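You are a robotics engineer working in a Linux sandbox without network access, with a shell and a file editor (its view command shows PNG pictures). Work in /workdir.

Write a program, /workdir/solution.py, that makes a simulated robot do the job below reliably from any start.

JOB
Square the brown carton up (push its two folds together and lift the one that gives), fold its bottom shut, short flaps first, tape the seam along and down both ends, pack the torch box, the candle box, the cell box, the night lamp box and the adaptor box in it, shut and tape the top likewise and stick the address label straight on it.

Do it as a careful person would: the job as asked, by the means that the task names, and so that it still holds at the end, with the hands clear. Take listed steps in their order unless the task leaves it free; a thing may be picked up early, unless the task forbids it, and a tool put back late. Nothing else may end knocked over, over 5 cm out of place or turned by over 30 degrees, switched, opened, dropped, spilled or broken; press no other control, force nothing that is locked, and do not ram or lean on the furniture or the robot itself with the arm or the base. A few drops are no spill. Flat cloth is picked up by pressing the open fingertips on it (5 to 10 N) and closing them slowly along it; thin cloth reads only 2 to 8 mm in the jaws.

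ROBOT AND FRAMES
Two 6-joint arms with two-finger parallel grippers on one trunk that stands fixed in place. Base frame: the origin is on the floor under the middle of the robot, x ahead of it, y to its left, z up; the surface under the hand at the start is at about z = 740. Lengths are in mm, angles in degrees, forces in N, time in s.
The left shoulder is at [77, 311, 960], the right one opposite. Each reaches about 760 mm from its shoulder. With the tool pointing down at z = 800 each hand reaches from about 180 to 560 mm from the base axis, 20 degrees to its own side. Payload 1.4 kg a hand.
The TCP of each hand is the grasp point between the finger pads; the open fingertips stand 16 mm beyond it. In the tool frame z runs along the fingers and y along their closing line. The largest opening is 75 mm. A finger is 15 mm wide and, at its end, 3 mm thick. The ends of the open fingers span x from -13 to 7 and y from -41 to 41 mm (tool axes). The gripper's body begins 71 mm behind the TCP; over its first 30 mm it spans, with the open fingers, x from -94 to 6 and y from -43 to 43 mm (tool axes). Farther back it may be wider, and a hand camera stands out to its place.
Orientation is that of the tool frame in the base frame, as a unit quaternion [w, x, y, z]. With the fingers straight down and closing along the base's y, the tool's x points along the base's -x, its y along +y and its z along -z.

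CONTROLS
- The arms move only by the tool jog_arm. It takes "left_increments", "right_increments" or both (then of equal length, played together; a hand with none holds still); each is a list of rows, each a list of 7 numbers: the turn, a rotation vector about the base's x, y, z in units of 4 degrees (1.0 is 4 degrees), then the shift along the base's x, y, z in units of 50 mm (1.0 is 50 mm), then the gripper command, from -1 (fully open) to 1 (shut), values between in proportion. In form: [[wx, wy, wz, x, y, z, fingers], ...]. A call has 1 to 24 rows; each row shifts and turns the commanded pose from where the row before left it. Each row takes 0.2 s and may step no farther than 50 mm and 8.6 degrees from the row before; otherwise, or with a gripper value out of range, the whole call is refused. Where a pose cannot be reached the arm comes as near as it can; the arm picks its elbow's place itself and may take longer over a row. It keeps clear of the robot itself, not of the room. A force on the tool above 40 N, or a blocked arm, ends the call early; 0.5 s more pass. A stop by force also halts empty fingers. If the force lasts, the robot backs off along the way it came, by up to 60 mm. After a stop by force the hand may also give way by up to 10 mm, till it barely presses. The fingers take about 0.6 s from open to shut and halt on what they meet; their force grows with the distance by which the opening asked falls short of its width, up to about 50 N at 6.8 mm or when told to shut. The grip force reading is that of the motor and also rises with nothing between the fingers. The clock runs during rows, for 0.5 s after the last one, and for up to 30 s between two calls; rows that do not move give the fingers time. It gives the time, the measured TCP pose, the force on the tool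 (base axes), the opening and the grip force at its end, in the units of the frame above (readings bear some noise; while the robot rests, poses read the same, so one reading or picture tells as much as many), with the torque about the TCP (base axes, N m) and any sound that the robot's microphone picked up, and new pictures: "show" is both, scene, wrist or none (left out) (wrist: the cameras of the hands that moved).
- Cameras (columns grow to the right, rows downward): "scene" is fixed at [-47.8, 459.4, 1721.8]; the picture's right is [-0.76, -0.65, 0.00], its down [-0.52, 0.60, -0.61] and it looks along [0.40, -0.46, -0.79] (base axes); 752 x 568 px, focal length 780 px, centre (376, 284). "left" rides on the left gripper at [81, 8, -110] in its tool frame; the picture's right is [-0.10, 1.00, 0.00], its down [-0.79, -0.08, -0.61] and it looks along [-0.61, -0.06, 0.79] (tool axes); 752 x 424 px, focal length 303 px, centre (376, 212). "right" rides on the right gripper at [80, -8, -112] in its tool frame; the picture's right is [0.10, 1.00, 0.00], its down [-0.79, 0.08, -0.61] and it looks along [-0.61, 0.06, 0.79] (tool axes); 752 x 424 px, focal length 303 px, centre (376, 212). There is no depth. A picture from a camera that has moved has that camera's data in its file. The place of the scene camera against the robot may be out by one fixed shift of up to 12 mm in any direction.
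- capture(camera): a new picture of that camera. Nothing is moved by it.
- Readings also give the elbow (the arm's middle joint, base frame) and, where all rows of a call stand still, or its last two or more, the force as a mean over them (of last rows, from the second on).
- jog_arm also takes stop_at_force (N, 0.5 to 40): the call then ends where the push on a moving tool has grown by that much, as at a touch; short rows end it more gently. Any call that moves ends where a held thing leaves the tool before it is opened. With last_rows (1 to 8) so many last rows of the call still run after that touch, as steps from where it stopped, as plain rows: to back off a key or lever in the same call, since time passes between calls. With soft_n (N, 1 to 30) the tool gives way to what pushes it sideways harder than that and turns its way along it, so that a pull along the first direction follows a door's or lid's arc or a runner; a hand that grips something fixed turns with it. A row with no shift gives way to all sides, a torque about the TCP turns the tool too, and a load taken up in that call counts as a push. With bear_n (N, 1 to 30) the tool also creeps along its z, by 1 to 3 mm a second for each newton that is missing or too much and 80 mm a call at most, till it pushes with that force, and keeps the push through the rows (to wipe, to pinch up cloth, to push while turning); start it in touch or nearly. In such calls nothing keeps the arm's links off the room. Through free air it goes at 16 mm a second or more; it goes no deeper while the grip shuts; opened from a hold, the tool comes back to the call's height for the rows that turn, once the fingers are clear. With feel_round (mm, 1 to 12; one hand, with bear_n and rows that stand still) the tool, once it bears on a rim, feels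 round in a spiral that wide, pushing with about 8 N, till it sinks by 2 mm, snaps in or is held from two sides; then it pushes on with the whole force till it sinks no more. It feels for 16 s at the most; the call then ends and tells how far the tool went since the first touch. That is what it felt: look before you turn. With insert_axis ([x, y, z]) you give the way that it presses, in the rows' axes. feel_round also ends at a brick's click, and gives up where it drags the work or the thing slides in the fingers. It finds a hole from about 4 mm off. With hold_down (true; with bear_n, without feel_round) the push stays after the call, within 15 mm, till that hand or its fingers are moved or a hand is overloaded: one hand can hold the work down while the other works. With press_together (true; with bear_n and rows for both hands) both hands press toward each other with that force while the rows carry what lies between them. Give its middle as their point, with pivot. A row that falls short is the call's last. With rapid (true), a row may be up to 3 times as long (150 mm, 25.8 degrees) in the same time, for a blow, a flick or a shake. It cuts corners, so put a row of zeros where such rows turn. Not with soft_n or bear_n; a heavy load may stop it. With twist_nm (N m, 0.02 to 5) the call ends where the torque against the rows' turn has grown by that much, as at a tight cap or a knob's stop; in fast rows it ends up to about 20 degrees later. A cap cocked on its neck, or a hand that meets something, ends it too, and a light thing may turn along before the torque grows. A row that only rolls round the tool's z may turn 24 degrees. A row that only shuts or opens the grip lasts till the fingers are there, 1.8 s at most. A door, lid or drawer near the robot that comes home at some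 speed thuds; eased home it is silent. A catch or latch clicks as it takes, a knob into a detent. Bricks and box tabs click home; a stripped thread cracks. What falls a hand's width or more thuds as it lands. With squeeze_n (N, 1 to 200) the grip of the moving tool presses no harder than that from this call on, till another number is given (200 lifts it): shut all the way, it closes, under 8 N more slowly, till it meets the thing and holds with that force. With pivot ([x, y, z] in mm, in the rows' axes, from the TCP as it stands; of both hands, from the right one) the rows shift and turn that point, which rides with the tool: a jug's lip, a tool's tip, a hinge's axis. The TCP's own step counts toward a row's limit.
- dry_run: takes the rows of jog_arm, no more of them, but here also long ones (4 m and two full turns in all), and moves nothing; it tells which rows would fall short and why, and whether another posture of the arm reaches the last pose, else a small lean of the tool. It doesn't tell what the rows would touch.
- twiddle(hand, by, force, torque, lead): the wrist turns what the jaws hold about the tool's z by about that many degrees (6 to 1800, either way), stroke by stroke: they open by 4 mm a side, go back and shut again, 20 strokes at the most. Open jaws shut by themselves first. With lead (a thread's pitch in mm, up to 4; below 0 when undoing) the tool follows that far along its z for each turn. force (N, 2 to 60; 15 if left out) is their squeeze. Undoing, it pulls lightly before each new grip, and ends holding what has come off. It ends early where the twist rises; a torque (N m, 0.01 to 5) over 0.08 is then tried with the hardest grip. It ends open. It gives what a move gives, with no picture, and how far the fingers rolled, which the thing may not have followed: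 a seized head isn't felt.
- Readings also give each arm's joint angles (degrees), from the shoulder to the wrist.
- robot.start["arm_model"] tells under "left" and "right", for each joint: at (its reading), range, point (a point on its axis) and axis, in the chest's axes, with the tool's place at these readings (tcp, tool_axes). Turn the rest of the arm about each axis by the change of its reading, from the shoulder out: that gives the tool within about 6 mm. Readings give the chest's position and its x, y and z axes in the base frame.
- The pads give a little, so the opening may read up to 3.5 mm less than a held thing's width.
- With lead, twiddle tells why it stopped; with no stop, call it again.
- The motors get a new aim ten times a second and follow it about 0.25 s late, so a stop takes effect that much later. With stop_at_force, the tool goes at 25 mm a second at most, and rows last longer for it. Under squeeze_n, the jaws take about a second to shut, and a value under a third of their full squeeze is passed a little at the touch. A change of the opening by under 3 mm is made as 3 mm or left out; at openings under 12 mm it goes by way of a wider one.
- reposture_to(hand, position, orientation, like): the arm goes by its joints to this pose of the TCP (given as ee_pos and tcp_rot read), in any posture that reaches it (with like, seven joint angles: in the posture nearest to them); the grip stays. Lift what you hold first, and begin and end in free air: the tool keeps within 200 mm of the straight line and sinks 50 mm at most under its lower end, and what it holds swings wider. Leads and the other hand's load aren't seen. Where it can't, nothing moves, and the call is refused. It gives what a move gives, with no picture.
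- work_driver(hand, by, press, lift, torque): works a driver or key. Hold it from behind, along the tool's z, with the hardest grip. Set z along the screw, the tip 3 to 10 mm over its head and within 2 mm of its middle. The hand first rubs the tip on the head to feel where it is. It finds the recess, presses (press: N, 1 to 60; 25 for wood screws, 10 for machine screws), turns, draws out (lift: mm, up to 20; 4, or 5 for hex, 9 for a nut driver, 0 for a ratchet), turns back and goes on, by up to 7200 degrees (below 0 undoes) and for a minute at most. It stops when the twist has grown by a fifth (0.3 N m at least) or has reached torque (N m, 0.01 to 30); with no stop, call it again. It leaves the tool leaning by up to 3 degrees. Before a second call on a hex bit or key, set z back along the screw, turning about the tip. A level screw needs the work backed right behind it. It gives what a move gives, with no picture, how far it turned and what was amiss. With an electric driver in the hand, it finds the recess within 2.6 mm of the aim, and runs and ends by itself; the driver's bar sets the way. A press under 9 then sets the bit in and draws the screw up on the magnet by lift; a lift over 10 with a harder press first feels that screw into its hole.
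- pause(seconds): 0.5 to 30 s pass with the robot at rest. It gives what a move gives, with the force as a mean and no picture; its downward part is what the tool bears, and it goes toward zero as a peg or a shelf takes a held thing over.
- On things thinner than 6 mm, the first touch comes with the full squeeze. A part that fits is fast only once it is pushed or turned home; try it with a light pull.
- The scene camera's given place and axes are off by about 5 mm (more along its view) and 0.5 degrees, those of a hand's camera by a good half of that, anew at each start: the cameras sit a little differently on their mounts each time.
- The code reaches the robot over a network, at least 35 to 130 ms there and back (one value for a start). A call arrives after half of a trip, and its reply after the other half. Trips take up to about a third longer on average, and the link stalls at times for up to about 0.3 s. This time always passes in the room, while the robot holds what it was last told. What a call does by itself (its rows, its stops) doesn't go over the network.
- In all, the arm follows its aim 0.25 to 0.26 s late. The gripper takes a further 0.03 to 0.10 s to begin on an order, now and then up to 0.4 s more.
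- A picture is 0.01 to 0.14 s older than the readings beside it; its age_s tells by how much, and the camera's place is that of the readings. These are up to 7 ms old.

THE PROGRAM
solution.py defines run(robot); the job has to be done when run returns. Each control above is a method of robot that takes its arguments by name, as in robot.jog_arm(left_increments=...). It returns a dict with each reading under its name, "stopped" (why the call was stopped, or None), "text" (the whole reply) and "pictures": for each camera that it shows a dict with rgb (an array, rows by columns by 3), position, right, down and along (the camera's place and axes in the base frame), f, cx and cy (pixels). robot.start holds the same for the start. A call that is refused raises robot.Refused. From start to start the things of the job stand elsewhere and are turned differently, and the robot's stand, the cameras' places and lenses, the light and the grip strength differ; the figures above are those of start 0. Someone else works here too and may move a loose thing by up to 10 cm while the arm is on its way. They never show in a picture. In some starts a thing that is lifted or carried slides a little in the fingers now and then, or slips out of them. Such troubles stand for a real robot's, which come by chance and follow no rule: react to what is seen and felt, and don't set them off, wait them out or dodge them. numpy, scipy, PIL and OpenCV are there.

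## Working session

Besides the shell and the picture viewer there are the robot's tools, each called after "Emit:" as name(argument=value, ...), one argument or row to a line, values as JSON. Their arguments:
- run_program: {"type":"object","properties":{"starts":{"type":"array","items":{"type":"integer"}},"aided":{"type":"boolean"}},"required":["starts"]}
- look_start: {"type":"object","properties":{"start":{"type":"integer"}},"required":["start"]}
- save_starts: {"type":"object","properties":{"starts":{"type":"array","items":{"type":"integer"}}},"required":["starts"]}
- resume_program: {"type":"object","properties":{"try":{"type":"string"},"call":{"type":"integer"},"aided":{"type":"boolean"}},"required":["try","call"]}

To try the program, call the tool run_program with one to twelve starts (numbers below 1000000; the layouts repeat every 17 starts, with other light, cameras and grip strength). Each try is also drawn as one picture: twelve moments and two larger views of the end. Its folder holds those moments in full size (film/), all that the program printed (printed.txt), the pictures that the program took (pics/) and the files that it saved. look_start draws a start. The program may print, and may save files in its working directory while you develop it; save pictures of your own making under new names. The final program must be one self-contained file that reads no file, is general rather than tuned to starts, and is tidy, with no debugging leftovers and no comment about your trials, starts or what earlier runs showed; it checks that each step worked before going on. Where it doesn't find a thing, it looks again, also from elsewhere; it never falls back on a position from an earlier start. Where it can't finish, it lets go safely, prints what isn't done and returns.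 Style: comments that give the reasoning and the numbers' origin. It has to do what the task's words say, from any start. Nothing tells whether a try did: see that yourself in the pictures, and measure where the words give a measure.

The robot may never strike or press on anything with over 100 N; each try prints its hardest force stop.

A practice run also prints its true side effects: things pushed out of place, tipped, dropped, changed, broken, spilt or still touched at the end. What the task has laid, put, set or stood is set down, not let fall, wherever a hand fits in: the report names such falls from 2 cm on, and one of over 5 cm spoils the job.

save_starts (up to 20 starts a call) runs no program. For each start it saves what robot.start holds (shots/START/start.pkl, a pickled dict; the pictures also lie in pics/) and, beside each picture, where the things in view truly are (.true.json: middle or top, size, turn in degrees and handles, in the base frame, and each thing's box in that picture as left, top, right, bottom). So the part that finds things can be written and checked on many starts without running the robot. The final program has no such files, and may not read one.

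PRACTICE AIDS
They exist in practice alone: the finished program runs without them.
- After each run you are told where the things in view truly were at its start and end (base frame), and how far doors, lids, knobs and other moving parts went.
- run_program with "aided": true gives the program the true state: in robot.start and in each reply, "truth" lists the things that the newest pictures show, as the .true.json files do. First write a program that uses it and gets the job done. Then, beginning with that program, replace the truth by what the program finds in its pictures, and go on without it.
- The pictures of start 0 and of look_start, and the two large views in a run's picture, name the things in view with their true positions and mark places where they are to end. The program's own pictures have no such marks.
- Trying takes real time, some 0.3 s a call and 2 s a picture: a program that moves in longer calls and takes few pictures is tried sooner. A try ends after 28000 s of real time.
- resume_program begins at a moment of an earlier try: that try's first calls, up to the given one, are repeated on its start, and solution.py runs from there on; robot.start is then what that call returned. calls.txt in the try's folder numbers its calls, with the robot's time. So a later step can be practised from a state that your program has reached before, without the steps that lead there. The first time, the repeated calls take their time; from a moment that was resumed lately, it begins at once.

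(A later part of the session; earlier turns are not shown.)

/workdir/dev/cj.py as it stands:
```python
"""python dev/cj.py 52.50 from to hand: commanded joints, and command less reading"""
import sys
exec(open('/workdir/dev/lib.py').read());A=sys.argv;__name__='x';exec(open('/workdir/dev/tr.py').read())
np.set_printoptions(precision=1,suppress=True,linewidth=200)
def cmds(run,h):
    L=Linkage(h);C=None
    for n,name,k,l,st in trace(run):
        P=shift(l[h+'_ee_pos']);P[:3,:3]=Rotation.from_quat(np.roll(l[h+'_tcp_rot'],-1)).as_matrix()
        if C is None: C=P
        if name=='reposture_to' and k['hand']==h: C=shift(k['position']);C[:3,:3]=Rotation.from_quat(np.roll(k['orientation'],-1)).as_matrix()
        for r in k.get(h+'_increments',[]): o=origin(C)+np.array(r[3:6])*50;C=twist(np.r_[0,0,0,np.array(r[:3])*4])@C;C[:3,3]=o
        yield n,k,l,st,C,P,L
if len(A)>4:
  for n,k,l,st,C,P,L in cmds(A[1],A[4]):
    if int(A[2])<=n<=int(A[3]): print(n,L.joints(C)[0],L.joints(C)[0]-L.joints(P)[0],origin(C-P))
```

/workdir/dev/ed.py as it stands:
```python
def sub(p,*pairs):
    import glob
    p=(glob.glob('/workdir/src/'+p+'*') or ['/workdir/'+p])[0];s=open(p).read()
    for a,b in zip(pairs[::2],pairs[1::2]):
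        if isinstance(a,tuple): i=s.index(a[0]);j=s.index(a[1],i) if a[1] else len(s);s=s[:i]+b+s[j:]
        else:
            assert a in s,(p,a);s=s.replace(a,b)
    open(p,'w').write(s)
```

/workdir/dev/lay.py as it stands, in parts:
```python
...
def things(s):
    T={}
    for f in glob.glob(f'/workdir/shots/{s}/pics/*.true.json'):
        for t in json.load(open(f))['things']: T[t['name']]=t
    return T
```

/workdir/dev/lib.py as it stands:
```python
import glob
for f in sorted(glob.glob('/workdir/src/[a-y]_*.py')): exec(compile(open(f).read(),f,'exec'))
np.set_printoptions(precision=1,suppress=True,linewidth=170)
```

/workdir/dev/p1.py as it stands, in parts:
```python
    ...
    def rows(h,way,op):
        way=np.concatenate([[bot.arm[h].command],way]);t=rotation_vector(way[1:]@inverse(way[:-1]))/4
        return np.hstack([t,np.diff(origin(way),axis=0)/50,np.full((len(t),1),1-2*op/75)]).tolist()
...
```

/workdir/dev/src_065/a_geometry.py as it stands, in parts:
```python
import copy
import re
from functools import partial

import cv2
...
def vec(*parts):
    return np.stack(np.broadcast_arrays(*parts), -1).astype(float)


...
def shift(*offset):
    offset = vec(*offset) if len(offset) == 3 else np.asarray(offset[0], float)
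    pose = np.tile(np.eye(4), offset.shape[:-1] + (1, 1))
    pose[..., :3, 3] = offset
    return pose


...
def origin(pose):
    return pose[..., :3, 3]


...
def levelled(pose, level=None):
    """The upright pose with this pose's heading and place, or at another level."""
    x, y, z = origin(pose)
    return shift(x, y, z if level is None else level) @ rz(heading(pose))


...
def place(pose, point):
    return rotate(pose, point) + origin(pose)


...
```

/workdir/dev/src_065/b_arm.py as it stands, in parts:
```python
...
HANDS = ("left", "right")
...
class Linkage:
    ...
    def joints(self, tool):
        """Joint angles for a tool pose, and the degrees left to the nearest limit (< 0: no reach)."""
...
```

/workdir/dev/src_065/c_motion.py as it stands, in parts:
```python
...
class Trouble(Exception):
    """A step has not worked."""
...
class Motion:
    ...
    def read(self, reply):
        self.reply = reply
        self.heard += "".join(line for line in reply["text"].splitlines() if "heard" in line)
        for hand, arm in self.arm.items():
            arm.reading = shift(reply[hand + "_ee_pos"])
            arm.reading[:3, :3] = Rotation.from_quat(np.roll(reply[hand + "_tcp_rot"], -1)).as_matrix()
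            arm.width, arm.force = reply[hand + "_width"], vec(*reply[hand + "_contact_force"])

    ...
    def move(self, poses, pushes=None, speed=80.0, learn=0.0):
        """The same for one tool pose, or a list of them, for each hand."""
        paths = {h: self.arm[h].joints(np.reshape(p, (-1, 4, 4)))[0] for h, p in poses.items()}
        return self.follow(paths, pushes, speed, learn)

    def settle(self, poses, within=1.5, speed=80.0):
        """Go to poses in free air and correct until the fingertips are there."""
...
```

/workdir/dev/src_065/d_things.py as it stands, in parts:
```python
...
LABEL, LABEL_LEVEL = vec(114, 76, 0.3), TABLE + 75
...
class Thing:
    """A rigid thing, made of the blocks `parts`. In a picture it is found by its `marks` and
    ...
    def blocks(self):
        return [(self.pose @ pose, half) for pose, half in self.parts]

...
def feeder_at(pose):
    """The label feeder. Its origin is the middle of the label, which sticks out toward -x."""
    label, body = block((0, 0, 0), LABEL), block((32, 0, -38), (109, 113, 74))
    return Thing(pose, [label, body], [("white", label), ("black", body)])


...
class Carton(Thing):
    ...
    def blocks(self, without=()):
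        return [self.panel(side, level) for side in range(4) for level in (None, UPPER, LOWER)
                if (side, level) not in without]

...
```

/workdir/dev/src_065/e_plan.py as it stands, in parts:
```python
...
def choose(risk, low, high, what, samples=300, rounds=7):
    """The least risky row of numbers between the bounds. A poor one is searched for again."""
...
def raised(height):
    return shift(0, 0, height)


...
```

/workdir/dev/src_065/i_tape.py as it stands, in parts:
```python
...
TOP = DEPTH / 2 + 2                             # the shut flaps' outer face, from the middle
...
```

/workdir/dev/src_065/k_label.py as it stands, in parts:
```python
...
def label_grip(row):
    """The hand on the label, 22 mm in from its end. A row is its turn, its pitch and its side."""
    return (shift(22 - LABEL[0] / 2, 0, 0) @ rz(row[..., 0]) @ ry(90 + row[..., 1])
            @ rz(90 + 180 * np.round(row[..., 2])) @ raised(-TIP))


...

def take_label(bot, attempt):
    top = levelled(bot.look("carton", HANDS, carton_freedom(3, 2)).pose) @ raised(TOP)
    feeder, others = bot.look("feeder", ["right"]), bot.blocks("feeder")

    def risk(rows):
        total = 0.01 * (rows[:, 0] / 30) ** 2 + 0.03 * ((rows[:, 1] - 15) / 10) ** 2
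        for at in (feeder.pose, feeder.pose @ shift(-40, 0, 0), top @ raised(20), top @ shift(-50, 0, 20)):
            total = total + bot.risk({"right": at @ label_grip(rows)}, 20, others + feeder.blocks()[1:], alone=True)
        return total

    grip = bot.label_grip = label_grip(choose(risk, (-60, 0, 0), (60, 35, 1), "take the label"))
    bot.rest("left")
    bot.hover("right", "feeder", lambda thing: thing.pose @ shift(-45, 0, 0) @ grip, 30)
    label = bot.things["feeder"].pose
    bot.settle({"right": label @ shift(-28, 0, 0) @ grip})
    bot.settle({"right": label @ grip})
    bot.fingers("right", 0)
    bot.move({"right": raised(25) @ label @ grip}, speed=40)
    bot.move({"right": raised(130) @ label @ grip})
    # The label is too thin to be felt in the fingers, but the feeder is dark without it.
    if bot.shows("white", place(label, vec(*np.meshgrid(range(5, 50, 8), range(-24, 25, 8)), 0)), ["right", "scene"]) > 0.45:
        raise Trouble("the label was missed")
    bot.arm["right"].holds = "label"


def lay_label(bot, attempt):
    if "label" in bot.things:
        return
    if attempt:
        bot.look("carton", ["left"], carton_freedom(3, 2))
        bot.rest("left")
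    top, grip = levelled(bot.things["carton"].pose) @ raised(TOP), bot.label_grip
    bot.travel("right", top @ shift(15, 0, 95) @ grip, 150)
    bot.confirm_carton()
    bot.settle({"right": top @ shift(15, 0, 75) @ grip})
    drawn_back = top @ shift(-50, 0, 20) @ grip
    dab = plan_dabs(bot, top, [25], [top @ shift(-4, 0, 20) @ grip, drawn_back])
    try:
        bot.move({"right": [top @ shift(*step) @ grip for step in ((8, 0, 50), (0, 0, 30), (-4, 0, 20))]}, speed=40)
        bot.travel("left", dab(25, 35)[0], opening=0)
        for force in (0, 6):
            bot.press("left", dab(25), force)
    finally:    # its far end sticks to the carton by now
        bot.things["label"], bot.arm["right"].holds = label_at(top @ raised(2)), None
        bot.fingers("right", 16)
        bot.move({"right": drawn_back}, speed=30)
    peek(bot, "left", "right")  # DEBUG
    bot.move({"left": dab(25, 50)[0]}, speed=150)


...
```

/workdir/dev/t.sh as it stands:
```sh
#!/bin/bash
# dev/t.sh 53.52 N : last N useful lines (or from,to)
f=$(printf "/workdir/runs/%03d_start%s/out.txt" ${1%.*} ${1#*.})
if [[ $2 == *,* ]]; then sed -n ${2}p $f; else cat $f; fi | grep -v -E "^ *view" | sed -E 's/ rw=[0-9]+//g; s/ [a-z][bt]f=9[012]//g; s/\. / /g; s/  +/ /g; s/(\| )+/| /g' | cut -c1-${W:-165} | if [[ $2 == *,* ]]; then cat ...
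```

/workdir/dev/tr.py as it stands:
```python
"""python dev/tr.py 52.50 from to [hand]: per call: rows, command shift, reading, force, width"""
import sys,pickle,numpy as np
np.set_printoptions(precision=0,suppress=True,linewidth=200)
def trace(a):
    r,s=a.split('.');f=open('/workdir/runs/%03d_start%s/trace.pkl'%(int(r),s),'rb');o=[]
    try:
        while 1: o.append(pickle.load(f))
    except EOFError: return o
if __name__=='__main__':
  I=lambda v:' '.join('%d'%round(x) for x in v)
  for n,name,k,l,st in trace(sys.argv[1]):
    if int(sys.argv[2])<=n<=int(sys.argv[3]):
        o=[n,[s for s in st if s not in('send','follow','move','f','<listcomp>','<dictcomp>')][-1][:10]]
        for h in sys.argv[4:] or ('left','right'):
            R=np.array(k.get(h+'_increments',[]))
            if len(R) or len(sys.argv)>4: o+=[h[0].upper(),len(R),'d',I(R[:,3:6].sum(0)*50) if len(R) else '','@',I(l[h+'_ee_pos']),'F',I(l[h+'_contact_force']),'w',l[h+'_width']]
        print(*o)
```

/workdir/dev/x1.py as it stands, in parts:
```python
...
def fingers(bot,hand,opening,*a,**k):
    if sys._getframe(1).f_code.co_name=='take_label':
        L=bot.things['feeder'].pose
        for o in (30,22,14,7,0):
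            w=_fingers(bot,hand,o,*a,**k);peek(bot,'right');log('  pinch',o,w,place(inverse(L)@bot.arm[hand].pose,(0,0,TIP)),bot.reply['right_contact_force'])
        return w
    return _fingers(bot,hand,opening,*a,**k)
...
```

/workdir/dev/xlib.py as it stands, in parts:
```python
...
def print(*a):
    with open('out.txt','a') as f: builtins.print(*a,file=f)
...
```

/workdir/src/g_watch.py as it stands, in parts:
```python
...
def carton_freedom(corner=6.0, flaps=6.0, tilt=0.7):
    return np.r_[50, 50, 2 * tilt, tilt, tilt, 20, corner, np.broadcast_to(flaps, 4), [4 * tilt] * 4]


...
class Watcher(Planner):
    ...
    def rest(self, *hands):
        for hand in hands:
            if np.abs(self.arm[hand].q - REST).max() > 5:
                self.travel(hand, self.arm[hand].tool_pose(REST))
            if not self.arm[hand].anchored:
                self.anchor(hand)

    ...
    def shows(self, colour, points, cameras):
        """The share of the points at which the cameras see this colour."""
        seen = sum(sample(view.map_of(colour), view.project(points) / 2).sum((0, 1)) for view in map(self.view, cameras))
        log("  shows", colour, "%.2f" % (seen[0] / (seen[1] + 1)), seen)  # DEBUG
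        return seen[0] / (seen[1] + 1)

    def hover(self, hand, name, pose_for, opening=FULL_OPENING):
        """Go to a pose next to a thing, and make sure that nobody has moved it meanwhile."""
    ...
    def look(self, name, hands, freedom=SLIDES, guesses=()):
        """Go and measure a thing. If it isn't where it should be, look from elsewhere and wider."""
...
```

```bash
cd /workdir; export OMP_NUM_THREADS=1 OPENBLAS_NUM_THREADS=1; cat > /tmp/e.py <<'E'
exec(open('/workdir/dev/ed.py').read())
sub('d_','''    return Thing(pose, [label, body], [("white", label), ("black", body)])''','''    return Thing(pose, [label, body], [("white", label)], [("white", label), ("black", body)])''')
sub('a_','import re\n','import re\nfrom contextlib import suppress\n')
sub('k_','22 mm in from its end','19 mm in from its end','shift(22 - LABEL','shift(19 - LABEL',
('def take_label','def lay_label'),'''def pinch_label(bot, tool):
    """Shut the fingers on the label. False if they have met the feeder's steel lip instead."""
    bot.settle({"right": tool})
    for opening in (14, 7, 0, 0):   # by stages, since the label's end is stiff and levers the hand up
        with suppress(Trouble):
            bot.fingers("right", opening)
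    if bot.arm["right"].width > 2:
        bot.fingers("right", 14)
    return bot.arm["right"].width <= 2


def take_label(bot, attempt):
    top = levelled(bot.look("carton", HANDS, carton_freedom(3, 2)).pose) @ raised(TOP)
    feeder, others = bot.look("feeder", ["right"]), bot.blocks("feeder")
    feeder.pose = levelled(feeder.pose, LABEL_LEVEL)

    def risk(rows):
        total = 0.01 * (rows[:, 0] / 30) ** 2 + 0.04 * ((rows[:, 1] - 15) / 10) ** 2
        for at in (feeder.pose, feeder.pose @ shift(-40, 0, 0), top @ raised(20), top @ shift(-50, 0, 20)):
            total = total + bot.risk({"right": at @ label_grip(rows)}, 20, others + feeder.blocks()[1:], alone=True)
        return total

    grip = bot.label_grip = label_grip(choose(risk, (-60, 0, 0), (60, 31, 1), "take the label"))
    bot.rest("left")
    bot.hover("right", "feeder", lambda thing: thing.pose @ shift(-45, 0, 0) @ grip, 30)
    label = levelled(bot.things["feeder"].pose, LABEL_LEVEL)
    bot.settle({"right": label @ shift(-28, 0, 0) @ grip})
    if not pinch_label(bot, label @ grip):
        label = label @ shift(-7, 0, 0)
        if not pinch_label(bot, label @ grip):
            raise Trouble("the fingers do not shut on the label")
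    bot.move({"right": raised(25) @ label @ grip}, speed=40)
    bot.move({"right": raised(130) @ label @ grip})
    # The label is too thin to be felt in the fingers, but the feeder is dark without it.
    spots = place(label, vec(*np.meshgrid(range(5, 50, 8), range(-24, 25, 8)), 0))
    if bot.shows("white", spots, ["right", "scene"]) > 0.45:
        raise Trouble("the label was missed")
    bot.arm["right"].holds = "label"


''')
E
python /tmp/e.py; dev/t.sh 67.118 299,325; python dev/cj.py 67.118 536 560 left; python dev/tr.py 67.118 536 560 left
```

```text
== 7 packing the candle box call 533 t=822 cpu=92
 see #536 candle box 0.92 [677 79 755.] -43.5 err [3 4 0.] 0.2 tilt 0
 drag candle box left [ -1.6 0.1 -55.3 55 ] risk 2.03
 why risk25:22 risk70:1 | palm:6 | palm:5
 plan move the candle box [ 10 50.6 -10.2 1.4 439.2 -60.9 -11.1] risk 1.74
 why | risk150:-61 palm:6 arm:7 | palm:3 | |
 by left 0
 see #539 candle box 0.93 [678 72 755.] -44.1 err [ 5 -2 0.] -0.4 tilt 0
 >> 542 the left forearm leant on something, up to 6 N
 >> 543 the left forearm leant on something, up to 4 N
 width 46.9
 >> 545 stopped in row 4 (left hand): the arm was blocked (hand on something outside); the commanded pose is now the measured one
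!! TROUBLE stopped in row 4 (left hand): the arm was blocked (hand on something outside); the commanded pose is now the measured one
 #548 [380, 42, 792] yaw 162.0 tilt 90 btf=2 lw=92
 >> 551 stopped in row 2 (left hand): the arm was blocked; the commanded pose is now the measured one
!! TROUBLE in let_go stopped in row 2 (left hand): the arm was blocked; the commanded pose is now the measured one
 >> 562 stopped in row 6 (left hand): the arm was blocked; the commanded pose is now the measured one
!! TROUBLE in let_go stopped in row 6 (left hand): the arm was blocked; the commanded pose is now the measured one
 see #571 carton 0.97 [418 111 793.] -19.2 c 88.3 [-2 -1 2 1.] err [-1 1 1.] | [380, 42, 792] yaw 162.0 tilt 90 btf=2 lw=92
 see #575 candle box 0.95 [675 67 755.] -43.6 err [3 3 0.] 0.1 tilt 0
 plan move the candle box [-10 43.5 1.8 -1.3 443.7 -65.2 -18.7] risk 0.57
 why risk150:-65 | |
 by left 0
537 [ 13.1  71.9  45.7  24.2  64.6 -11.3] [ 0.4 -0.7  2.9 -0.9 -0.5  0.5] [-9.9 -3.3 -8.9]
540 [ 15.   84.9  27.9  28.   65.7 -10.3] [ 0.3 -5.5 10.4 -6.7  0.4  0.3] [ 2.2 -2.9  6.8]
541 [ 14.9  79.3  36.6  22.   66.  -10.4] [ 0.3 -1.1  3.7 -1.   0.5  0.1] [-8.6  0.2 -9.9]
542 [ 14.9  84.7  30.1  27.5  66.  -11.1] [ 0.2 -2.3  5.  -2.6  0.1 -0.2] [-3.7 -0.5 -2. ]
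543 [ 14.9  82.2  32.   25.6  65.2 -11. ] [ 0.1 -6.   9.9 -6.2 -0.2 -0.1] [ 2.6 -2.8 15. ]
544 [ 14.9  82.2  32.   25.6  65.2 -11. ] [ 0.1 -3.2  8.  -3.8 -0.2  0.2] [-8.5 -0.  -8. ]
545 [ 13.3  67.4  51.3  19.9  64.5 -11.8] [-0.1  1.6 -0.7  4.1 -0.4 -0.2] [-14.3   4.1 -21.1]
546 [ 13.5  65.8  52.   15.8  64.9 -11.6] [-0.   1.5 -0.7  2.1  0.2 -0.1] [ -6.6   2.6 -16.9]
547 [ 13.5  65.8  52.   15.8  64.9 -11.6] [-0.1  1.2 -2.2  0.4 -0.   0.1] [ 5.4 -0.6  0.7]
549 [ 13.5  65.8  52.   15.8  64.9 -11.6] [-0.   1.2 -1.7  0.4  0.1 -0. ] [ 3.7 -0.3 -1.9]
550 [ 14.8  79.7  26.1  33.5  65.1 -11.4] [ 0.2 -0.5 -2.  -0.3 -0.3  0.1] [ 8.7 -5.  18.9]
551 [ 14.9  82.7  24.9  29.   65.1 -10.7] [ 0.3 -6.8  4.6 -7.7 -0.6  0.4] [ 30.9 -13.3  59.6]
552 [ 14.6  89.4  20.3  36.7  65.7 -11.1] [-0.1  0.1 -0.5 -1.  -0.3 -0. ] [ 5.  -1.6  3.7]
553 [ 14.6  89.4  20.3  36.7  65.7 -11.1] [ 0.  -1.7  0.3 -1.9 -0.2  0. ] [12.1 -3.9 18.4]
554 [ 14.6  89.4  20.3  36.7  65.7 -11.1] [-0.1  0.1  3.6  4.8 -0.2  0.2] [-30.9   8.  -32.1]
555 [ 14.8  79.7  26.1  33.5  65.6 -11.4] [ 0.2  0.2 -1.5 -0.2 -0.3 -0.1] [ 4.4 -3.9  7.7]
556 [ 14.9  83.2  25.3  29.   64.8 -10.8] [ 0.1 -1.4  2.  -3.8 -0.7  0.3] [ 8.6 -5.6 11.4]
557 [ 14.8  80.6  28.8  26.1  64.7 -10.8] [ 0.1 -0.7  0.3 -1.1 -0.6  0.4] [ 3.2 -3.5  8.4]
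558 [ 14.8  83.   26.2  28.7  64.8 -10.8] [ 0.  -1.1  0.4 -0.9 -0.5  0. ] [ 4.5 -2.6 12.1]
559 [ 14.7  80.9  27.5  28.7  65.4 -11.6] [-0.  -1.7  0.7 -1.6 -0.1 -0.3] [ 8.2 -1.8 17.9]
560 [ 14.7  83.8  26.5  25.9  65.3 -11.5] [-0.1  0.5 -0.5 -0.8 -0.3 -0.1] [ 2.9 -0.2 -0.6]
537 travel L 12 d 2 -104 -152 @ 662 100 785 F -4 0 2 w 68.6
540 settle L 3 d 13 -22 -37 @ 663 78 732 F -2 1 2 w 68.6
541 settle L 2 d 5 0 18 @ 679 74 767 F -10 3 3 w 68.6
542 settle L 2 d -10 3 -28 @ 664 78 731 F 6 -2 -1 w 68.6
543 settle L 2 d 7 -3 19 @ 664 78 733 F 0 -1 -1 w 68.6
544 fingers L 7 d 0 0 0 @ 675 75 756 F 1 -1 1 w 46.9
545 pick_box L 4 d -12 19 49 @ 669 90 818 F -11 2 3 w 46.9
546 anchor L 0 d  @ 675 87 835 F 0 0 2 w 46.5
547 anchor L 0 d  @ 663 91 817 F -9 2 0 w 46.5
549 wait L 0 d  @ 665 90 820 F -8 1 0 w 46.5
550 travel L 4 d 2 -16 -21 @ 662 79 778 F 8 -2 -4 w 46.5
551 settle L 2 d 10 -4 -16 @ 650 84 722 F 0 0 -1 w 46.5
552 anchor L 0 d  @ 645 85 718 F -4 1 1 w 46.5
553 anchor L 0 d  @ 638 88 703 F 3 -1 -3 w 46.5
554 wait L 0 d  @ 681 76 754 F 4 -1 2 w 46.5
555 travel L 24 d 21 -9 75 @ 667 79 789 F -4 2 0 w 45.8
556 settle L 2 d 6 -5 -23 @ 669 76 762 F 1 0 -1 w 45.5
557 settle L 1 d 5 -1 12 @ 679 73 777 F -8 2 0 w 45.8
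558 settle L 2 d -6 2 -16 @ 671 75 757 F -3 0 0 w 45.8
559 settle L 2 d 4 2 16 @ 671 76 767 F -4 1 -1 w 45.5
560 put_box L 4 d 4 -1 -20 @ 680 73 766 F 2 0 -1 w 45.5
```

```bash
cd /workdir; export OMP_NUM_THREADS=1 OPENBLAS_NUM_THREADS=1; cat > dev/j3.py <<'E'
import sys,glob
A0=sys.argv[1:];sys.argv=sys.argv[:1];exec(open('/workdir/dev/cj.py').read())
R=[]
for d in sorted(sum([glob.glob('/workdir/runs/%03d_start*'%int(a)) for a in A0],[])):
    run='%d.%s'%(int(d.split('/')[-1][:3]),d.split('start')[1])
    for h in HANDS:
        T=trace(run)
        for (n,k,l,st,C,P,L) in cmds(run,h):
            if h+'_increments' not in k: continue
            qc=L.joints(C)[0];qr=L.joints(P)[0]
            R.append((run,h,n,[s for s in st if s not in('send','follow','move','f','<listcomp>','<dictcomp>')],qc,qc-qr,origin(C-P)))
J=np.array([r[4][2] for r in R]);D=np.array([r[5][2] for r in R])
for lo,hi in ((0,20),(20,25),(25,30),(30,35),(35,40),(40,45),(45,50),(50,60),(60,80),(80,180)):
    m=(J>=lo)&(J<hi)
    if m.any(): print(lo,hi,m.sum(),np.percentile(D[m],(0,10,50,90,100)).round(1))
from collections import Counter
print(Counter(tuple(r[3][-3:]) for r in R if r[4][2]<38).most_common(30))
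for r in R:
    if abs(r[5][2])>5.5 and r[4][2]<60: print(r[0],r[1],r[2],r[3][-2:],r[4],r[5],r[6])
E
python dev/j3.py 62 64 67 | cut -c1-1500 | head -70
```

```text
20 25 11 [-3.6 -3.2 -1.3  1.1  4.6]
25 30 71 [-27.8  -2.7  -1.    1.5  10.4]
30 35 45 [-4.5 -3.7 -0.9  3.2  9.9]
35 40 242 [-3.7 -1.7  0.   2.1 15.4]
40 45 529 [-4.  -1.4  0.4  4.3  6.9]
45 50 514 [-3.8 -1.2  0.1  2.2  5.1]
50 60 1875 [-3.2 -1.   0.2  2.  10.4]
60 80 3198 [-27.9  -0.9   0.3   3.4   5.8]
80 180 14256 [-23.4  -0.9   0.1   3.3  20.3]
[(('perform', 'pack_box', 'travel'), 49), (('perform', 'turn_over', 'tip_over'), 28), (('carry_box', 'pick_box', 'settle'), 26), (('move_box', 'pick_box', 'settle'), 24), (('pack_box', 'put_box', 'settle'), 18), (('fold_bottom', 'shut_last_flap', 'leave_flaps'), 11), (('free_hand', 'put_box', 'settle'), 9), (('move_box', 'pick_box', 'fingers'), 8), (('carry_box', 'pick_box', 'fingers'), 8), (('perform', 'let_go', 'free_hand'), 7), (('pick_box', 'hover', 'travel'), 6), (('fold_bottom', 'meet_flaps', 'travel'), 6), (('fold_top', 'push_flaps', 'push_step'), 6), (('put_box', 'release', 'fingers'), 5), (('fold_top', 'meet_flaps', 'travel'), 5), (('debug_run', 'perform', 'pack_box'), 4), (('fold_bottom', 'push_flaps', 'push_step'), 4), (('move_box', 'put_box', 'settle'), 4), (('let_go', 'free_hand', 'travel'), 3), (('perform', 'pack_box', 'put_box'), 2), (('let_go', 'free_hand', 'put_box'), 2), (('make_room', 'move_box', 'pick_box'), 1), (('make_room', 'move_box', 'put_box'), 1), (('move_box', 'get_at', 'drag'), 1), (('let_go', 'free_hand', 'fingers'), 1), (('fold_top', 'hold_flap', 'press'), 1), (('debug_run', 'perform', 'lay_label'), 1), (('stand_up', 'bring_to_work', 'carry_carton'), 1), (('move_box', 'drag', 'travel'), 1), (('fetch_boxes', 'carry_box', 'pick_box'), 1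)]
62.68 right 711 ['push_flaps', 'push_step'] [ 31.1  70.6  43.4  64.9  73.2 -32.2] [-0.6  6.   5.8 -1.9  8.8 -1.4] [-11.7 -43.8 -80.8]
62.68 right 712 ['push_flaps', 'push_step'] [ 31.   70.6  44.1  64.1  73.5 -32.3] [-0.7  5.9  6.4 -2.7  9.2 -1.5] [-10.6 -45.1 -83.6]
62.68 right 713 ['push_flaps', 'push_step'] [ 31.   70.6  44.1  64.2  73.5 -32.3] [-0.7  5.9  6.4 -2.6  9.1 -1.5] [-11.  -45.  -83.6]
62.68 right 714 ['push_flaps', 'push_step'] [ 31.   70.6  44.   63.9  73.7 -32.4] [-0.8  5.8  6.6 -3.   9.3 -1.6] [ -9.3 -45.5 -83.6]
62.68 right 715 ['push_flaps', 'push_step'] [ 31.   70.6  44.   63.9  73.7 -32.4] [-0.8  5.8  6.6 -3.   9.3 -1.6] [ -9.3 -45.5 -83.6]
62.76 right 565 ['push_flaps', 'push_step'] [ 30.   71.9  42.7  62.4  71.3 -25.5] [-0.8  6.6  5.7 -0.   9.9 -1.7] [-17.6 -51.4 -90.6]
62.76 right 568 ['push_flaps', 'push_step'] [ 29.8  71.8  42.6  62.4  71.8 -26.1] [-1.   6.4  6.  -0.3 10.3 -2.4] [-15.2 -53.9 -90.4]
62.76 right 569 ['push_flaps', 'push_step'] [ 29.8  71.8  43.3  61.9  71.8 -26.1] [-1.   6.7  6.  -0.3 10.3 -2.4] [-16.4 -54.6 -93. ]
62.84 left 504 ['let_go', 'free_hand'] [46.  66.1 25.8 85.6 94.5  3.5] [-0.1 -4.2  6.3 -3.9  0.1  0. ] [ 2.2 -1.2  8.1]
62.84 right 698 ['push_flaps', 'push_step'] [ 32.6  74.3  40.7  65.1  73.1 -23.7] [-0.9  7.6  5.8  3.3  9.1 -2.4] [-30.7 -61.4 -97.1]
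67.102 right 670 ['hold_flap', 'press'] [ 33.9  73.6  41.6  64.7  76.1 -26.1] [-0.3  8.8  6.9  1.1  8.3 -2.1] [ -33.   -55.8 -110.6]
67.102 right 700 ['let_go', 'free_hand'] [ 29.6  47.4  59.1  54.1  62.  -20.7] [-1.9  1.3 10.4  4.8  5.2 -7.8] [-22.6 -54.7 -81.9]
67.102 right 729 ['meet_flaps', 'travel'] [ 32.3  56.6  37.2  63.8  66.5 -14.6] [ 6.1  7.9 15.4 -1.6  5.9 -4.7] [ -38.9   23.6 -163.1]
67.109 right 667 ['hold_flap', 'press'] [ 31.1  72.2  44.5  64.5  71.  -25.5] [-0.6  7.1  6.3  0.6  9.4 -2.5] [-25.  -54.5 -94.1]
67.109 right 668 ['push_flaps', 'push_step'] [ 30.8  72.2  44.5  63.8  71.7 -25.8] [-0.9  7.3  5.9  0.2 10.2 -2.8] [-20.  -56.7 -94.9]
67.109 right 669 ['push_flaps', 'push_step'] [ 30.7  72.2  44.4  63.6  71.9 -25.8] [-1.   7.2  5.9 -0.  10.4 -2.8] [-18.4 -57.  -94.5]
67.115 left 447 ['pack_box', 'travel'] [32.4 58.  25.6 88.  87.8  4.3] [ 25.6   5.  -27.8  40.4  -1.6  -1.3] [-151.1 -190.5   70.4]
67.118 left 540 ['pick_box', 'settle'] [ 15.   84.9  27.9  28.   65.7 -10.3] [ 0.3 -5.5 10.4 -6.7  0.4  0.3] [ 2.2 -2.9  6.8]
67.118 left 543 ['pick_box', 'settle'] [ 14.9  82.2  32.   25.6  65.2 -11. ] [ 0.1 -6.   9.9 -6.2 -0.2 -0.1] [ 2.6 -2.8 15. ]
67.118 left 544 ['pick_box', 'fingers'] [ 14.9  82.2  32.   25.6  65.2 -11. ] [ 0.1 -3.2  8.  -3.8 -0.2  0.2] [-8.5 -0.  -8. ]
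```

```bash
cd /workdir; export OMP_NUM_THREADS=1 OPENBLAS_NUM_THREADS=1; cat >> dev/j3.py <<'E'
print()
for r in R:
    if r[4][2]<39 and r[3][-1] in('settle','fingers','drag') and r[0]!='67.118': print(r[0],r[1][0],r[2],r[3][-2][:4],r[3][-1][:4],r[4][1:4],r[5][1:4],r[6].round())
E
python dev/j3.py 55 56 57 58 59 60 62 64 67 | awk 'f{print} /^$/{f=1}' | cut -c1-130 | head -120; sed -n 1,126p src/b_arm.py | grep -v "^$" | head -110
```

```text
56.31 r 99 pick sett [94.6 13.8 36.9] [ 36.8 -33.3 -10. ] [ 149.   46. -165.]
56.31 r 100 pick sett [94.3 13.8 37.2] [ 36.8 -34.8  -9.2] [ 149.   45. -156.]
56.31 r 101 pick sett [93.9 13.8 36.4] [ 36.3 -34.6  -9.9] [ 152.   43. -149.]
56.31 r 102 pick sett [93.7 13.8 36.3] [ 35.9 -33.6 -10.3] [ 150.   44. -151.]
56.31 r 103 pick fing [93.7 13.8 36.3] [ 36.2 -34.  -10.1] [ 150.   44. -151.]
58.31 r 129 drag sett [84.1 33.  29.7] [ 19.5 -11.1 -13.1] [  68.   82. -108.]
58.31 r 130 get_ drag [90.2 27.7 34.9] [ 25.2 -17.3  -6.7] [  46.   90. -140.]
59.31 r 211 pick sett [96.9 13.8 85. ] [ 34.8 -44.   27.3] [  67.   85. -106.]
59.31 r 212 pick sett [96.7 13.8 84.7] [ 33.5 -42.8  26.1] [  70.   82. -101.]
59.31 r 213 pick sett [96.  13.8 84.6] [ 33.  -43.5  26.8] [ 70.  82. -93.]
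59.31 r 214 pick sett [95.6 13.8 84.6] [ 33.4 -45.   27.5] [ 73.  80. -89.]
59.31 r 215 pick fing [95.6 13.8 84.6] [ 33.6 -45.3  28. ] [ 73.  81. -90.]
59.31 r 233 drag sett [96.3 13.8 31. ] [ 28.1 -31.3   1.4] [  67.   80. -108.]
59.31 r 234 expe drag [99.4 13.8 35. ] [ 31.1 -32.5   6.4] [  54.   57. -147.]
59.31 r 235 expe drag [98.4 13.8 37. ] [ 32.  -37.1  13. ] [  67.   41. -138.]
59.31 r 236 expe drag [98.2 13.8 38.8] [ 32.7 -38.8  15.2] [  64.   41. -137.]
59.31 r 237 expe drag [96.6 13.8 34.3] [ 31.5 -39.5  11.4] [  66.   68. -110.]
59.31 r 238 expe drag [92.1 13.8 36.7] [ 29.3 -36.4   6.3] [ 72.  84. -87.]
60.72 l 411 pick sett [84.2 25.9 36.2] [-2.5  5.2 -3.8] [-0. -5.  1.]
60.72 l 412 pick sett [80.5 31.4 32.4] [-0.4  3.  -1.1] [ -9.  -3. -12.]
60.72 l 413 pick sett [83.9 28.6 35.4] [ 0.6  1.8 -0.2] [-11.  -2. -16.]
60.72 l 414 pick fing [83.9 28.6 35.4] [1.  1.  1.1] [-12.  -1. -19.]
60.72 l 561 put_ sett [69.4 35.5 81.3] [ 1.2 -2.1  1.3] [ 0. -0. -1.]
60.72 l 562 put_ sett [69.9 35.2 81.6] [ 0.9 -2.1  1.6] [-0. -1.  2.]
60.72 l 564 rele fing [70.2 38.3 78.5] [ 0.2  0.8 -0.5] [-2.  1. -4.]
60.72 r 98 pick sett [79.2 35.8 12.1] [ 1.3 -1.5  1.1] [ 1. -3. -8.]
60.72 r 99 pick sett [80.  34.4 13.1] [ 1.1 -1.2  1.1] [ 1. -3. -7.]
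60.72 r 100 pick fing [80.  34.4 13.1] [ 0.4 -0.2  1.2] [-1. -5. -7.]
60.73 l 509 put_ sett [70.2 34.6 80.3] [-0.5  0.6 -0.1] [1. 3. 2.]
60.73 l 510 put_ sett [68.5 36.7 80.2] [-1.8  1.   0.1] [ 1.  3. 10.]
60.73 l 511 put_ sett [68.2 36.6 80.8] [-1.7  0.4  0.9] [ 1.  3. 12.]
60.73 l 513 rele fing [69.7 38.6 77.6] [0.1 0.1 0. ] [ 1.  3. -1.]
60.79 l 102 pick sett [76.2 37.4 35.6] [ 1.  -1.1 -0.3] [ 3. -1. -3.]
60.79 l 103 pick fing [76.2 37.4 35.6] [ 1.1 -1.1  1. ] [-2.  0. -7.]
60.79 l 545 put_ sett [67.9 37.4 74.6] [ 0.1 -3.   1.3] [ 7. -2. 11.]
60.79 l 546 put_ sett [69.3 34.5 76.7] [ 1.2 -3.5  1.8] [ 4. -2.  4.]
60.79 l 548 rele fing [70.  37.6 73.4] [ 1.6 -1.8  0.2] [ 2. -1. -6.]
60.79 l 585 pick sett [77.7 37.8 30.6] [ 3.1 -4.7  2.2] [ 3. -3. -8.]
60.79 l 586 pick sett [78.6 36.2 32.7] [ 2.9 -4.2  2. ] [ 2. -1. -8.]
60.79 l 587 pick sett [78.5 37.2 31.7] [ 2.9 -4.2  2.5] [ -0.  -2. -10.]
60.79 l 588 pick sett [78.6 35.9 33.1] [ 2.9 -5.3  3.5] [ 2. -2. -5.]
60.79 l 589 pick fing [78.6 35.9 33.1] [ 2.8 -3.9  2.5] [ -2.  -2. -11.]
60.79 l 597 put_ sett [76.6 38.9 34.3] [2.2 0.1 3.2] [-19.   0. -32.]
62.69 l 174 pick sett [79.2 23.7 76.4] [ 2.6 -2.2  2.3] [-10.  -2. -14.]
62.69 l 175 pick sett [80.4 23.3 78.7] [ 1.2 -0.7  1.2] [-7. -1. -7.]
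62.69 l 176 pick sett [78.3 25.3 76.9] [ 1.4 -2.8  2.2] [-3. -4. -0.]
62.69 l 177 pick sett [80.3 22.2 78.6] [-0.7  1.1 -0.9] [ 1. -4.  1.]
62.69 l 178 pick fing [80.3 22.2 78.6] [ 1.8 -3.2  1.7] [-1. -3. -2.]
62.69 l 635 put_ sett [68.7 36.  81. ] [ 0.7 -1.5  1.2] [0. 1. 1.]
62.69 l 636 put_ sett [69.2 35.6 81.7] [ 0.2 -0.6  1. ] [-1.  2.  2.]
62.77 l 512 put_ sett [71.3 32.2 80.4] [ 2.1 -4.   2.3] [ 3.  3. -1.]
62.77 l 513 put_ sett [72.8 30.1 82.1] [ 1.5 -2.7  1.7] [ 3.  4. -0.]
62.77 l 515 rele fing [72.8 34.3 78.1] [ 2.1 -1.7  0.7] [ 1.  6. -9.]
62.80 l 466 pick sett [83.2 29.6 26. ] [ 2.6 -3.3  2.3] [ -4.  -2. -12.]
62.80 l 467 pick sett [84.3 27.7 27.2] [ 2.1 -2.3  1.6] [ -4.  -2. -12.]
62.80 l 468 pick fing [84.3 27.7 27.2] [ 1.8 -1.4  1. ] [ -5.  -2. -13.]
62.81 l 548 pick sett [84.  27.2 18.5] [ 0.1  5.5 -1.1] [-17.  -0. -38.]
62.81 l 549 pick sett [85.  31.5 17.5] [ 2.4  2.  -0.6] [-17.  -2. -40.]
62.81 l 550 pick sett [87.1 27.4 18.9] [ 3.5 -0.1  0.7] [-16.  -2. -42.]
62.81 l 551 pick sett [88.3 25.8 19.7] [ 4.8 -2.7  2.4] [-16.  -1. -43.]
62.82 l 537 put_ sett [70.  35.3 76.3] [ 0.9 -1.   0.6] [ 0.  2. -3.]
62.82 l 538 put_ sett [70.1 35.5 77.4] [ 1.1 -2.6  1.6] [2. 0. 2.]
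62.82 l 539 put_ sett [70.3 33.3 77.9] [ 1.4 -3.3  1.7] [ 4. -0.  3.]
62.82 l 541 rele fing [71.  36.3 74.6] [ 1.6 -1.1 -0.6] [ 4.  1. -9.]
62.84 l 486 pick sett [82.  35.2 19.7] [-0.8  1.9 -1.6] [-0. -0. -0.]
62.84 l 487 pick sett [79.5 37.9 17.7] [-0.7  0.6  0.1] [-1. -1.  4.]
62.84 l 488 pick sett [81.3 35.6 20. ] [ 0.4 -0.   0.8] [-4.  1. -7.]
62.84 l 489 pick sett [81.6 35.5 20.4] [-0.2  2.2 -1. ] [ -5.   1. -10.]
62.84 l 490 pick fing [81.6 35.5 20.4] [-0.3  2.  -0.7] [-5.  2. -9.]
64.101 l 306 put_ sett [74.7 36.6 40.9] [-0.8  1.5 -3.1] [ 8. -1.  3.]
64.101 l 307 put_ sett [73.1 38.4 39.5] [-0.7  0.   0. ] [ 2. -0.  7.]
64.101 l 308 put_ sett [75.  35.8 42.6] [-0.6  1.7 -1.1] [-1. -1. -2.]
64.101 l 309 put_ sett [73.3 38.5 40.9] [-0.4  0.2  0.2] [-0. -1.  3.]
64.101 l 311 rele fing [76.5 36.9 40.3] [ 0.4  1.4 -0.9] [ -5.  -0. -11.]
64.101 l 321 get_ drag [73.6 37.7 21.8] [-1.9  1.2 -0.5] [ 1. -5. 15.]
64.101 l 333 get_ drag [73.6 38.4 22.1] [-2.6  2.4 -1.3] [ 1. -5. 16.]
64.101 r 185 pick sett [78.7 37.8 18.1] [ 1.6 -2.1  0.9] [ 1. -2. -7.]
64.101 r 186 pick sett [79.4 36.5 18.9] [ 1.8 -2.7  1.5] [ 1. -2. -6.]
64.101 r 187 pick fing [79.4 36.5 18.9] [ 1.3 -1.7  1.1] [-0. -2. -6.]
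64.87 r 557 pick sett [77.5 36.6 24. ] [ 2.2 -2.7  2. ] [ -2.  -1. -11.]
64.87 r 558 pick sett [78.9 34.7 25.3] [ 2.6 -2.7  2.3] [ -5.  -3. -17.]
64.87 r 559 pick sett [79.4 34.6 25.7] [ 2.5 -1.4  1.9] [ -9.  -3. -23.]
64.87 r 560 pick sett [79.3 36.5 24.9] [2.2 0.3 2. ] [-15.  -5. -30.]
64.87 r 561 pick fing [79.3 36.5 24.9] [ 2.3 -0.2  2.5] [-15.  -6. -30.]
64.87 r 563 free fing [79.3 36.5 24.9] [ 2.3 -0.1  2.4] [-15.  -6. -30.]
64.89 l 629 put_ sett [69.6 36.5 80.7] [ 0.4 -0.   0.1] [ 0.  3. -3.]
64.89 l 630 put_ sett [69.9 37.7 80.8] [ 0.8 -0.5  0.9] [-2.  4. -3.]
64.91 l 79 pick sett [75.9 37.1 29.9] [ 1.4 -1.9  1. ] [-1. -2. -5.]
64.91 l 80 pick fing [75.9 37.1 29.9] [ 1.  -0.2  0.7] [ -5.   2. -12.]
64.91 l 493 put_ sett [69.9 33.7 75.9] [-0.5  0.5 -0. ] [2. 4. 3.]
64.91 l 494 put_ sett [68.5 35.2 76.8] [-1.3  0.5 -0.2] [4. 3. 9.]
64.91 l 495 put_ sett [69.6 34.  75.8] [-1.   2.2 -1.1] [-1.  3. -1.]
64.91 l 496 put_ sett [68.1 36.8 75.4] [-2.3  2.3 -1.1] [ 1. -0.  9.]
64.92 l 74 put_ sett [75.5 37.9 29.5] [ 0.5 -1.1 -0.7] [ 5. -4.  3.]
64.92 l 231 put_ sett [73.6 37.  42.7] [ 0.7  1.3 -1.7] [ -1.   0. -12.]
64.92 l 232 put_ sett [73.8 39.  41.7] [ 1.1  1.6 -0.8] [ -8.  -0. -19.]
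64.92 l 233 put_ sett [74.2 38.  42.9] [ 1.1  1.5 -0.1] [-10.   1. -19.]
64.92 l 568 pick sett [78.8 37.4 23.4] [-0.1  2.1 -1.6] [-4. -0. -9.]
64.92 l 570 pick sett [79.1 38.6 23.1] [1.2 0.4 0.8] [-10.   1. -17.]
64.92 l 571 pick sett [79.8 37.6 24.3] [ 0.7  2.2 -0.1] [-13.   1. -21.]
64.92 l 572 pick fing [79.8 37.6 24.3] [-0.1  3.5 -0.7] [-14.   1. -20.]
64.92 l 657 put_ sett [69.1 36.5 78.4] [-0.4  0.7 -0.9] [ 2. -0.  0.]
64.92 l 658 put_ sett [69.1 37.9 78.2] [-0.5  1.4 -0.3] [-3.  2. -1.]
64.92 l 659 put_ sett [69.  38.  79.2] [-0.8  1.5 -0.3] [-3.  2.  0.]
64.96 l 522 pick sett [77.7 38.2 31.3] [ 1.3 -0.9  0.3] [ -2.  -5. -10.]
64.96 l 523 pick fing [77.7 38.2 31.3] [1.2 0.1 0.2] [ -6.  -4. -14.]
64.96 r 104 pick sett [79.3 32.6 26.2] [ 1.  -0.8  0.7] [-3.  1. -8.]
64.96 r 105 pick fing [79.3 32.6 26.2] [ 0.2  0.3 -0.5] [-1.  1. -3.]
67.103 l 751 put_ sett [68.8 36.7 79.9] [ 0.8 -1.6  1.1] [2. 2. 0.]
67.103 l 752 put_ sett [69.2 36.6 81.1] [ 0.1 -0.3  0.8] [-2.  2.  1.]
67.105 l 447 put_ sett [67.5 38.7 80.6] [ 0.7 -2.7  2. ] [3. 1. 6.]
67.105 l 459 pick sett [73.  38.7 51.3] [ 1.5 -2.6  1.4] [ 2. -3. -2.]
67.105 l 460 pick sett [73.4 37.5 52.7] [ 1.6 -3.1  1.9] [ 1. -4. -1.]
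67.105 l 461 pick sett [73.6 36.9 52.8] [ 1.5 -2.8  1.5] [ 1. -2. -1.]
67.105 l 462 pick fing [73.6 36.9 52.8] [ 1.8 -3.4  2. ] [ 1. -2. -2.]
67.109 l 58 put_ sett [74.6 38.3 31.1] [ 0.1 -0.2 -0.8] [ 2. -4.  2.]
67.109 l 61 put_ sett [72.5 38.6 30.9] [-1.7  0.4 -1.7] [ 9. -5. 18.]
67.109 l 84 pick sett [77.  37.2 28.8] [ 1.2 -1.5  0.1] [ 1. -3. -4.]
67.109 l 85 pick sett [77.8 35.5 30.2] [-0.   1.3 -0.9] [-3. -1. -6.]
67.109 l 86 pick sett [75.8 38.5 28.4] [-1.2  0.9 -0.4] [ 1. -3.  8.]
# ---------------------------------------------------------------------------------------------
# The arms. Link lengths and ranges are those of robot.start["arm_model"]; its third joint never
# moves and is left out. The elbow stops at about 20 degrees, short of its listed range.
# ---------------------------------------------------------------------------------------------
HANDS = ("left", "right")
OTHER = {"left": "right", "right": "left"}
MIRROR = {"left": -1.0, "right": 1.0}
ARM_BASE = {"left": vec(60, 300, 960), "right": vec(60, -300, 960)}
JOINT_LOW = vec(-148, -88, 20, -88, 2, -118)
JOINT_HIGH = vec(173, 118, 165, 88, 178, 118)
FLANGE = ry(90) @ shift(44, 0, 166.3)       # from the wrist's centre to the TCP
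STIFFNESS = vec(80, 80, 80, 10, 10, 10)     # N m per radian: reported force over the joints' lag
DOWN = ry(180)                              # fingers down, camera on the robot's side
TIP = 16.0                                  # the fingertips lie this far beyond the TCP
FULL_OPENING = 75.0
def _row(start, end, count):
    return np.linspace(start, end, count)
# Balls (x, y, z, radius) that fill the hand, measured in pictures of one hand taken by the other.
# A finger is a wedge, straight on the camera's side; its y counts from its inner face.
FINGER = np.vstack([_row((7 - r, y, z, r), (back, y, z, r), count) for z, y, r, back, count in (
    (13.5, 1, 2.5, -5, 3), (7, 1.5, 3, -10, 3), (0, 2, 3.5, -15, 4), (-8, 3, 4, -21, 4),
    (-18, 4.5, 5.5, -29, 4), (-30, 6.5, 7, -40, 4), (-44, 9, 9.5, -62, 5), (-60, 11, 12, -81, 5))])
PALM = np.vstack(
    [_row((x, -33, -79, 11), (x, 33, -79, 11), 4) for x in (-84, -44, -4)]      # finger rails
    + [_row((-44, 0, -105, 31), (-44, 0, -166, 31), 3), [(-78, 0, -95, 17)],    # motors
       _row((-6, 0, -122, 8), (64, 0, -120, 8), 6), [(86, 0, -117, 21)]])       # stalk and camera
ARM = ((1, _row((0, 0, 90, 35), (0, 0, 264, 45), 4)),                           # (link, its balls)
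       (2, _row((40, 0, 50, 36), (245, 0, 60, 36), 6)),
       (3, np.array([(76, 0, 58, 38), (33, 0, 28, 36)], float)))
def hand_balls(opening):
    finger = FINGER + [0, opening / 2, 0, 0]
    return np.vstack([finger, finger * [1, -1, 1, 1], PALM])
def move_balls(pose, balls):
    centres = place_all(pose, balls[:, :3])
    return np.concatenate([centres, np.broadcast_to(balls[:, 3:], centres.shape[:-1] + (1,))], -1)
def gaps(balls, blocks):
    """For each ball, its distance from the nearest block. A block is (pose, half sizes)."""
    centres, nearest = balls[..., :3].astype(np.float32), np.float32(500)
    for pose, half in blocks:
        pose = pose.astype(np.float32)
        d = np.abs((centres - origin(pose)[..., None, :]) @ pose[..., :3, :3]) - np.float32(half)
        x, y, z = np.moveaxis(d, -1, 0)
        outside = np.sqrt(np.maximum(x, 0) ** 2 + np.maximum(y, 0) ** 2 + np.maximum(z, 0) ** 2)
        nearest = np.minimum(nearest, outside + np.minimum(np.maximum(np.maximum(x, y), z), 0))
    return nearest - balls[..., 3]
def gap_between(a, b):
    """The distance between two sets of balls."""
    a, b = a.astype(np.float32), b.astype(np.float32)
    pa, pb = a[..., :3], b[..., :3]
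    square = ((pa**2).sum(-1)[..., :, None] + (pb**2).sum(-1)[..., None, :]
              - 2 * pa @ np.swapaxes(pb, -1, -2))
    return (np.sqrt(np.abs(square)) - a[..., :, None, 3] - b[..., None, :, 3]).min((-1, -2))
class Linkage:
    """The geometry of one arm."""
    least_bend = 0.0
    def __init__(self, hand, error=np.zeros(6)):
        self.mirror, self.base = MIRROR[hand], shift(ARM_BASE[hand]) @ twist(error)
    def links(self, q):
        """The frame after each of the six joints."""
        q, s = np.moveaxis(np.asarray(q, float), -1, 0), self.mirror
        frames = [self.base @ rz(s * q[0])]
        for step in (shift(20, 0, 0) @ ry(q[1]), shift(0, 0, 264) @ ry(q[2] - 90),
                     shift(245, 0, 60) @ ry(q[3]), shift(74, 0, 0) @ rz(s * (90 - q[4])), rx(s * q[5])):
            frames.append(frames[-1] @ step)
        return frames
    def tool_pose(self, q):
        return self.links(q)[-1] @ FLANGE
    def joints(self, tool):
        """Joint angles for a tool pose, and the degrees left to the nearest limit (< 0: no reach)."""
        s, wrist = self.mirror, inverse(self.base) @ tool @ inverse(FLANGE)
        x, y, z = np.moveaxis(origin(wrist), -1, 0)
        azimuth = atan2(y, x)
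        m = rz(-azimuth) @ wrist
        yaw = np.degrees(np.arcsin(np.clip(m[..., 1, 0], -1, 1)))
        pitch = wrap(atan2(-m[..., 2, 0], m[..., 0, 0]) - 60) + 60
        roll = atan2(-m[..., 1, 2], m[..., 1, 1])
        out, up = np.hypot(x, y) - 20 - 74 * cos(pitch), z + 74 * sin(pitch)
        upper, fore, span = 264.0, np.hypot(245, 60), np.hypot(out, up)
        bend = np.degrees(np.arccos(np.clip((span**2 - upper**2 - fore**2) / (2 * upper * fore), -1, 1)))
        lacking = np.maximum(0, self.least_bend - bend)
        bend = bend + lacking
        shoulder = atan2(out, up) - atan2(fore * sin(bend), upper + fore * cos(bend))
        elbow = bend + atan2(60, 245)
        q = vec(s * azimuth, shoulder, elbow, pitch + 90 - shoulder - elbow, 90 - s * yaw, s * roll)
        return q, self.spare(q) - lacking - np.maximum(0, span - upper - fore) / 3
    def spare(self, q):
        return np.minimum(q - JOINT_LOW, JOINT_HIGH - q).min(-1)
    def give(self, q, force, at):
        """How far the command has to lead the joints for the tool point `at` to push with `force`."""
        s, frames = self.mirror, self.links(q)
        point = place(frames[-1] @ FLANGE, at)
        axes = ((2, s), (1, 1), (1, 1), (1, 1), (2, -s), (0, s))
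        torque = [sign * (np.cross(f[..., :3, axis], point - origin(f)) * force).sum(-1) / 1000
                  for f, (axis, sign) in zip(frames, axes)]
        return np.degrees(vec(*torque) / STIFFNESS)
    def balls(self, q, opening, load=None):
        """The balls of fingers, palm, arm and whatever it carries, in this order."""
        frames = self.links(q)
        tool = frames[-1] @ FLANGE
        parts = [move_balls(tool, hand_balls(opening))] + [move_balls(frames[i], b) for i, b in ARM]
        return np.concatenate(parts + ([] if load is None else [move_balls(tool, load)]), -2)
```

```bash
cd /workdir; grep -n -E "grips|plan move the|drag|  by " runs/067_start118/out.txt | head -20 | cut -c1-150; dev/t.sh 67.118 1,40 | grep -E "candle|adaptor"; grep -n "fetch_boxes" -B14 -A6 src/h_carton.py
```

```text
20:  grips torch box 0.03 4.10
21:  plan move the torch box [ -2.8  39.9   0.3   2.1 680.  211.5   2.4] risk 0.67
23:  by left 0
26:  grips candle box 0.04 59.51
27:  plan move the candle box [  -7.    20.     8.3    0.2  355.7 -150.   -90.8] risk 3.66
29:  by left 0
30:  grips cell box 0.94 0.26
31:  grips night lamp box 0.16 0.25
32:  grips adaptor box 0.45 0.36
50:  plan move the candle box [  2.1  29.3   3.1   0.6 445.3 190.3 -24.3] risk 0.75
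52:  by left 0
82:  by left 1
148:  plan move the gun [  41.3   21.7   -1.   420.7 -363.6  -95.1] risk 0.01
267:  plan move the candle box [ -6.4  45.4   0.9   1.5 677.7  75.7 -43.7] risk 1.00
269:  by left 0
273:  by right 0
283:  plan move the torch box [  1.4  37.1  -1.2  -0.9 439.7 -52.5 -25. ] risk 0.39
284:  by left 0
302:  drag candle box left [ -1.6   0.1 -55.3  55. ] risk 2.03
304:  plan move the candle box [ 10.   50.6 -10.2   1.4 439.2 -60.9 -11.1] risk 1.74
 see #43 candle box 0.99 [598 130 755.] -75.0 err [-0 1 0.] -0.3 tilt 0
 see #43 adaptor box 0.96 [702 -44 760.] 77.9 err [0 1 0.] -0.4 tilt 0
 grips candle box 0.04 59.51
 plan move the candle box [ -7 20 8.3 0.2 355.7 -150 -90.8] risk 3.66
 grips adaptor box 0.45 0.36
146-        def risk(rows):
147-            return (squaring_risk(bot, beds(rows), 2, rows) + 0.05 * norm(rows[:, 5:] / (60, 60, 15))
148-                    + crowding(bot, move_balls(beds(rows), sweep(carton))))
149-
150-        here = partial(squaring_risk, bot, bed, carton.corner)
151-        # Sliding presses it flat again, so once it has begun to open more is put up with.
152-        stay = carton.corner > 25 or (least(here, low, high)[0] / (4 if carton.corner > 4 else 1)
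153-                                      + crowding(bot, move_balls(bed, sweep(carton))) < bearable)
154-        goal = bed if stay else beds(choose(risk, *np.hstack([SQUARING_BOUNDS[False], SLIDING]), "square up", 600, 10))
155-        # Boxes are easier to get at now than when the carton stands next to them.
156-        room = np.vstack([move_balls(goal, sweep(carton)), work_place(bot, Carton(np.eye(4)))[1]])
157-        if stay:
158-            make_room(bot, room)
159-            if carton.corner < AJAR:
160:                fetch_boxes(bot, room)
161-            return choose(here, low, high, "square up")
162-        slide_carton(bot, goal, room)
163-
164-
165-def pin_ledge(bot, bed, row):
166-    """Feel for the table, slide in until the upper layer stops the fingertips, and go down.
```

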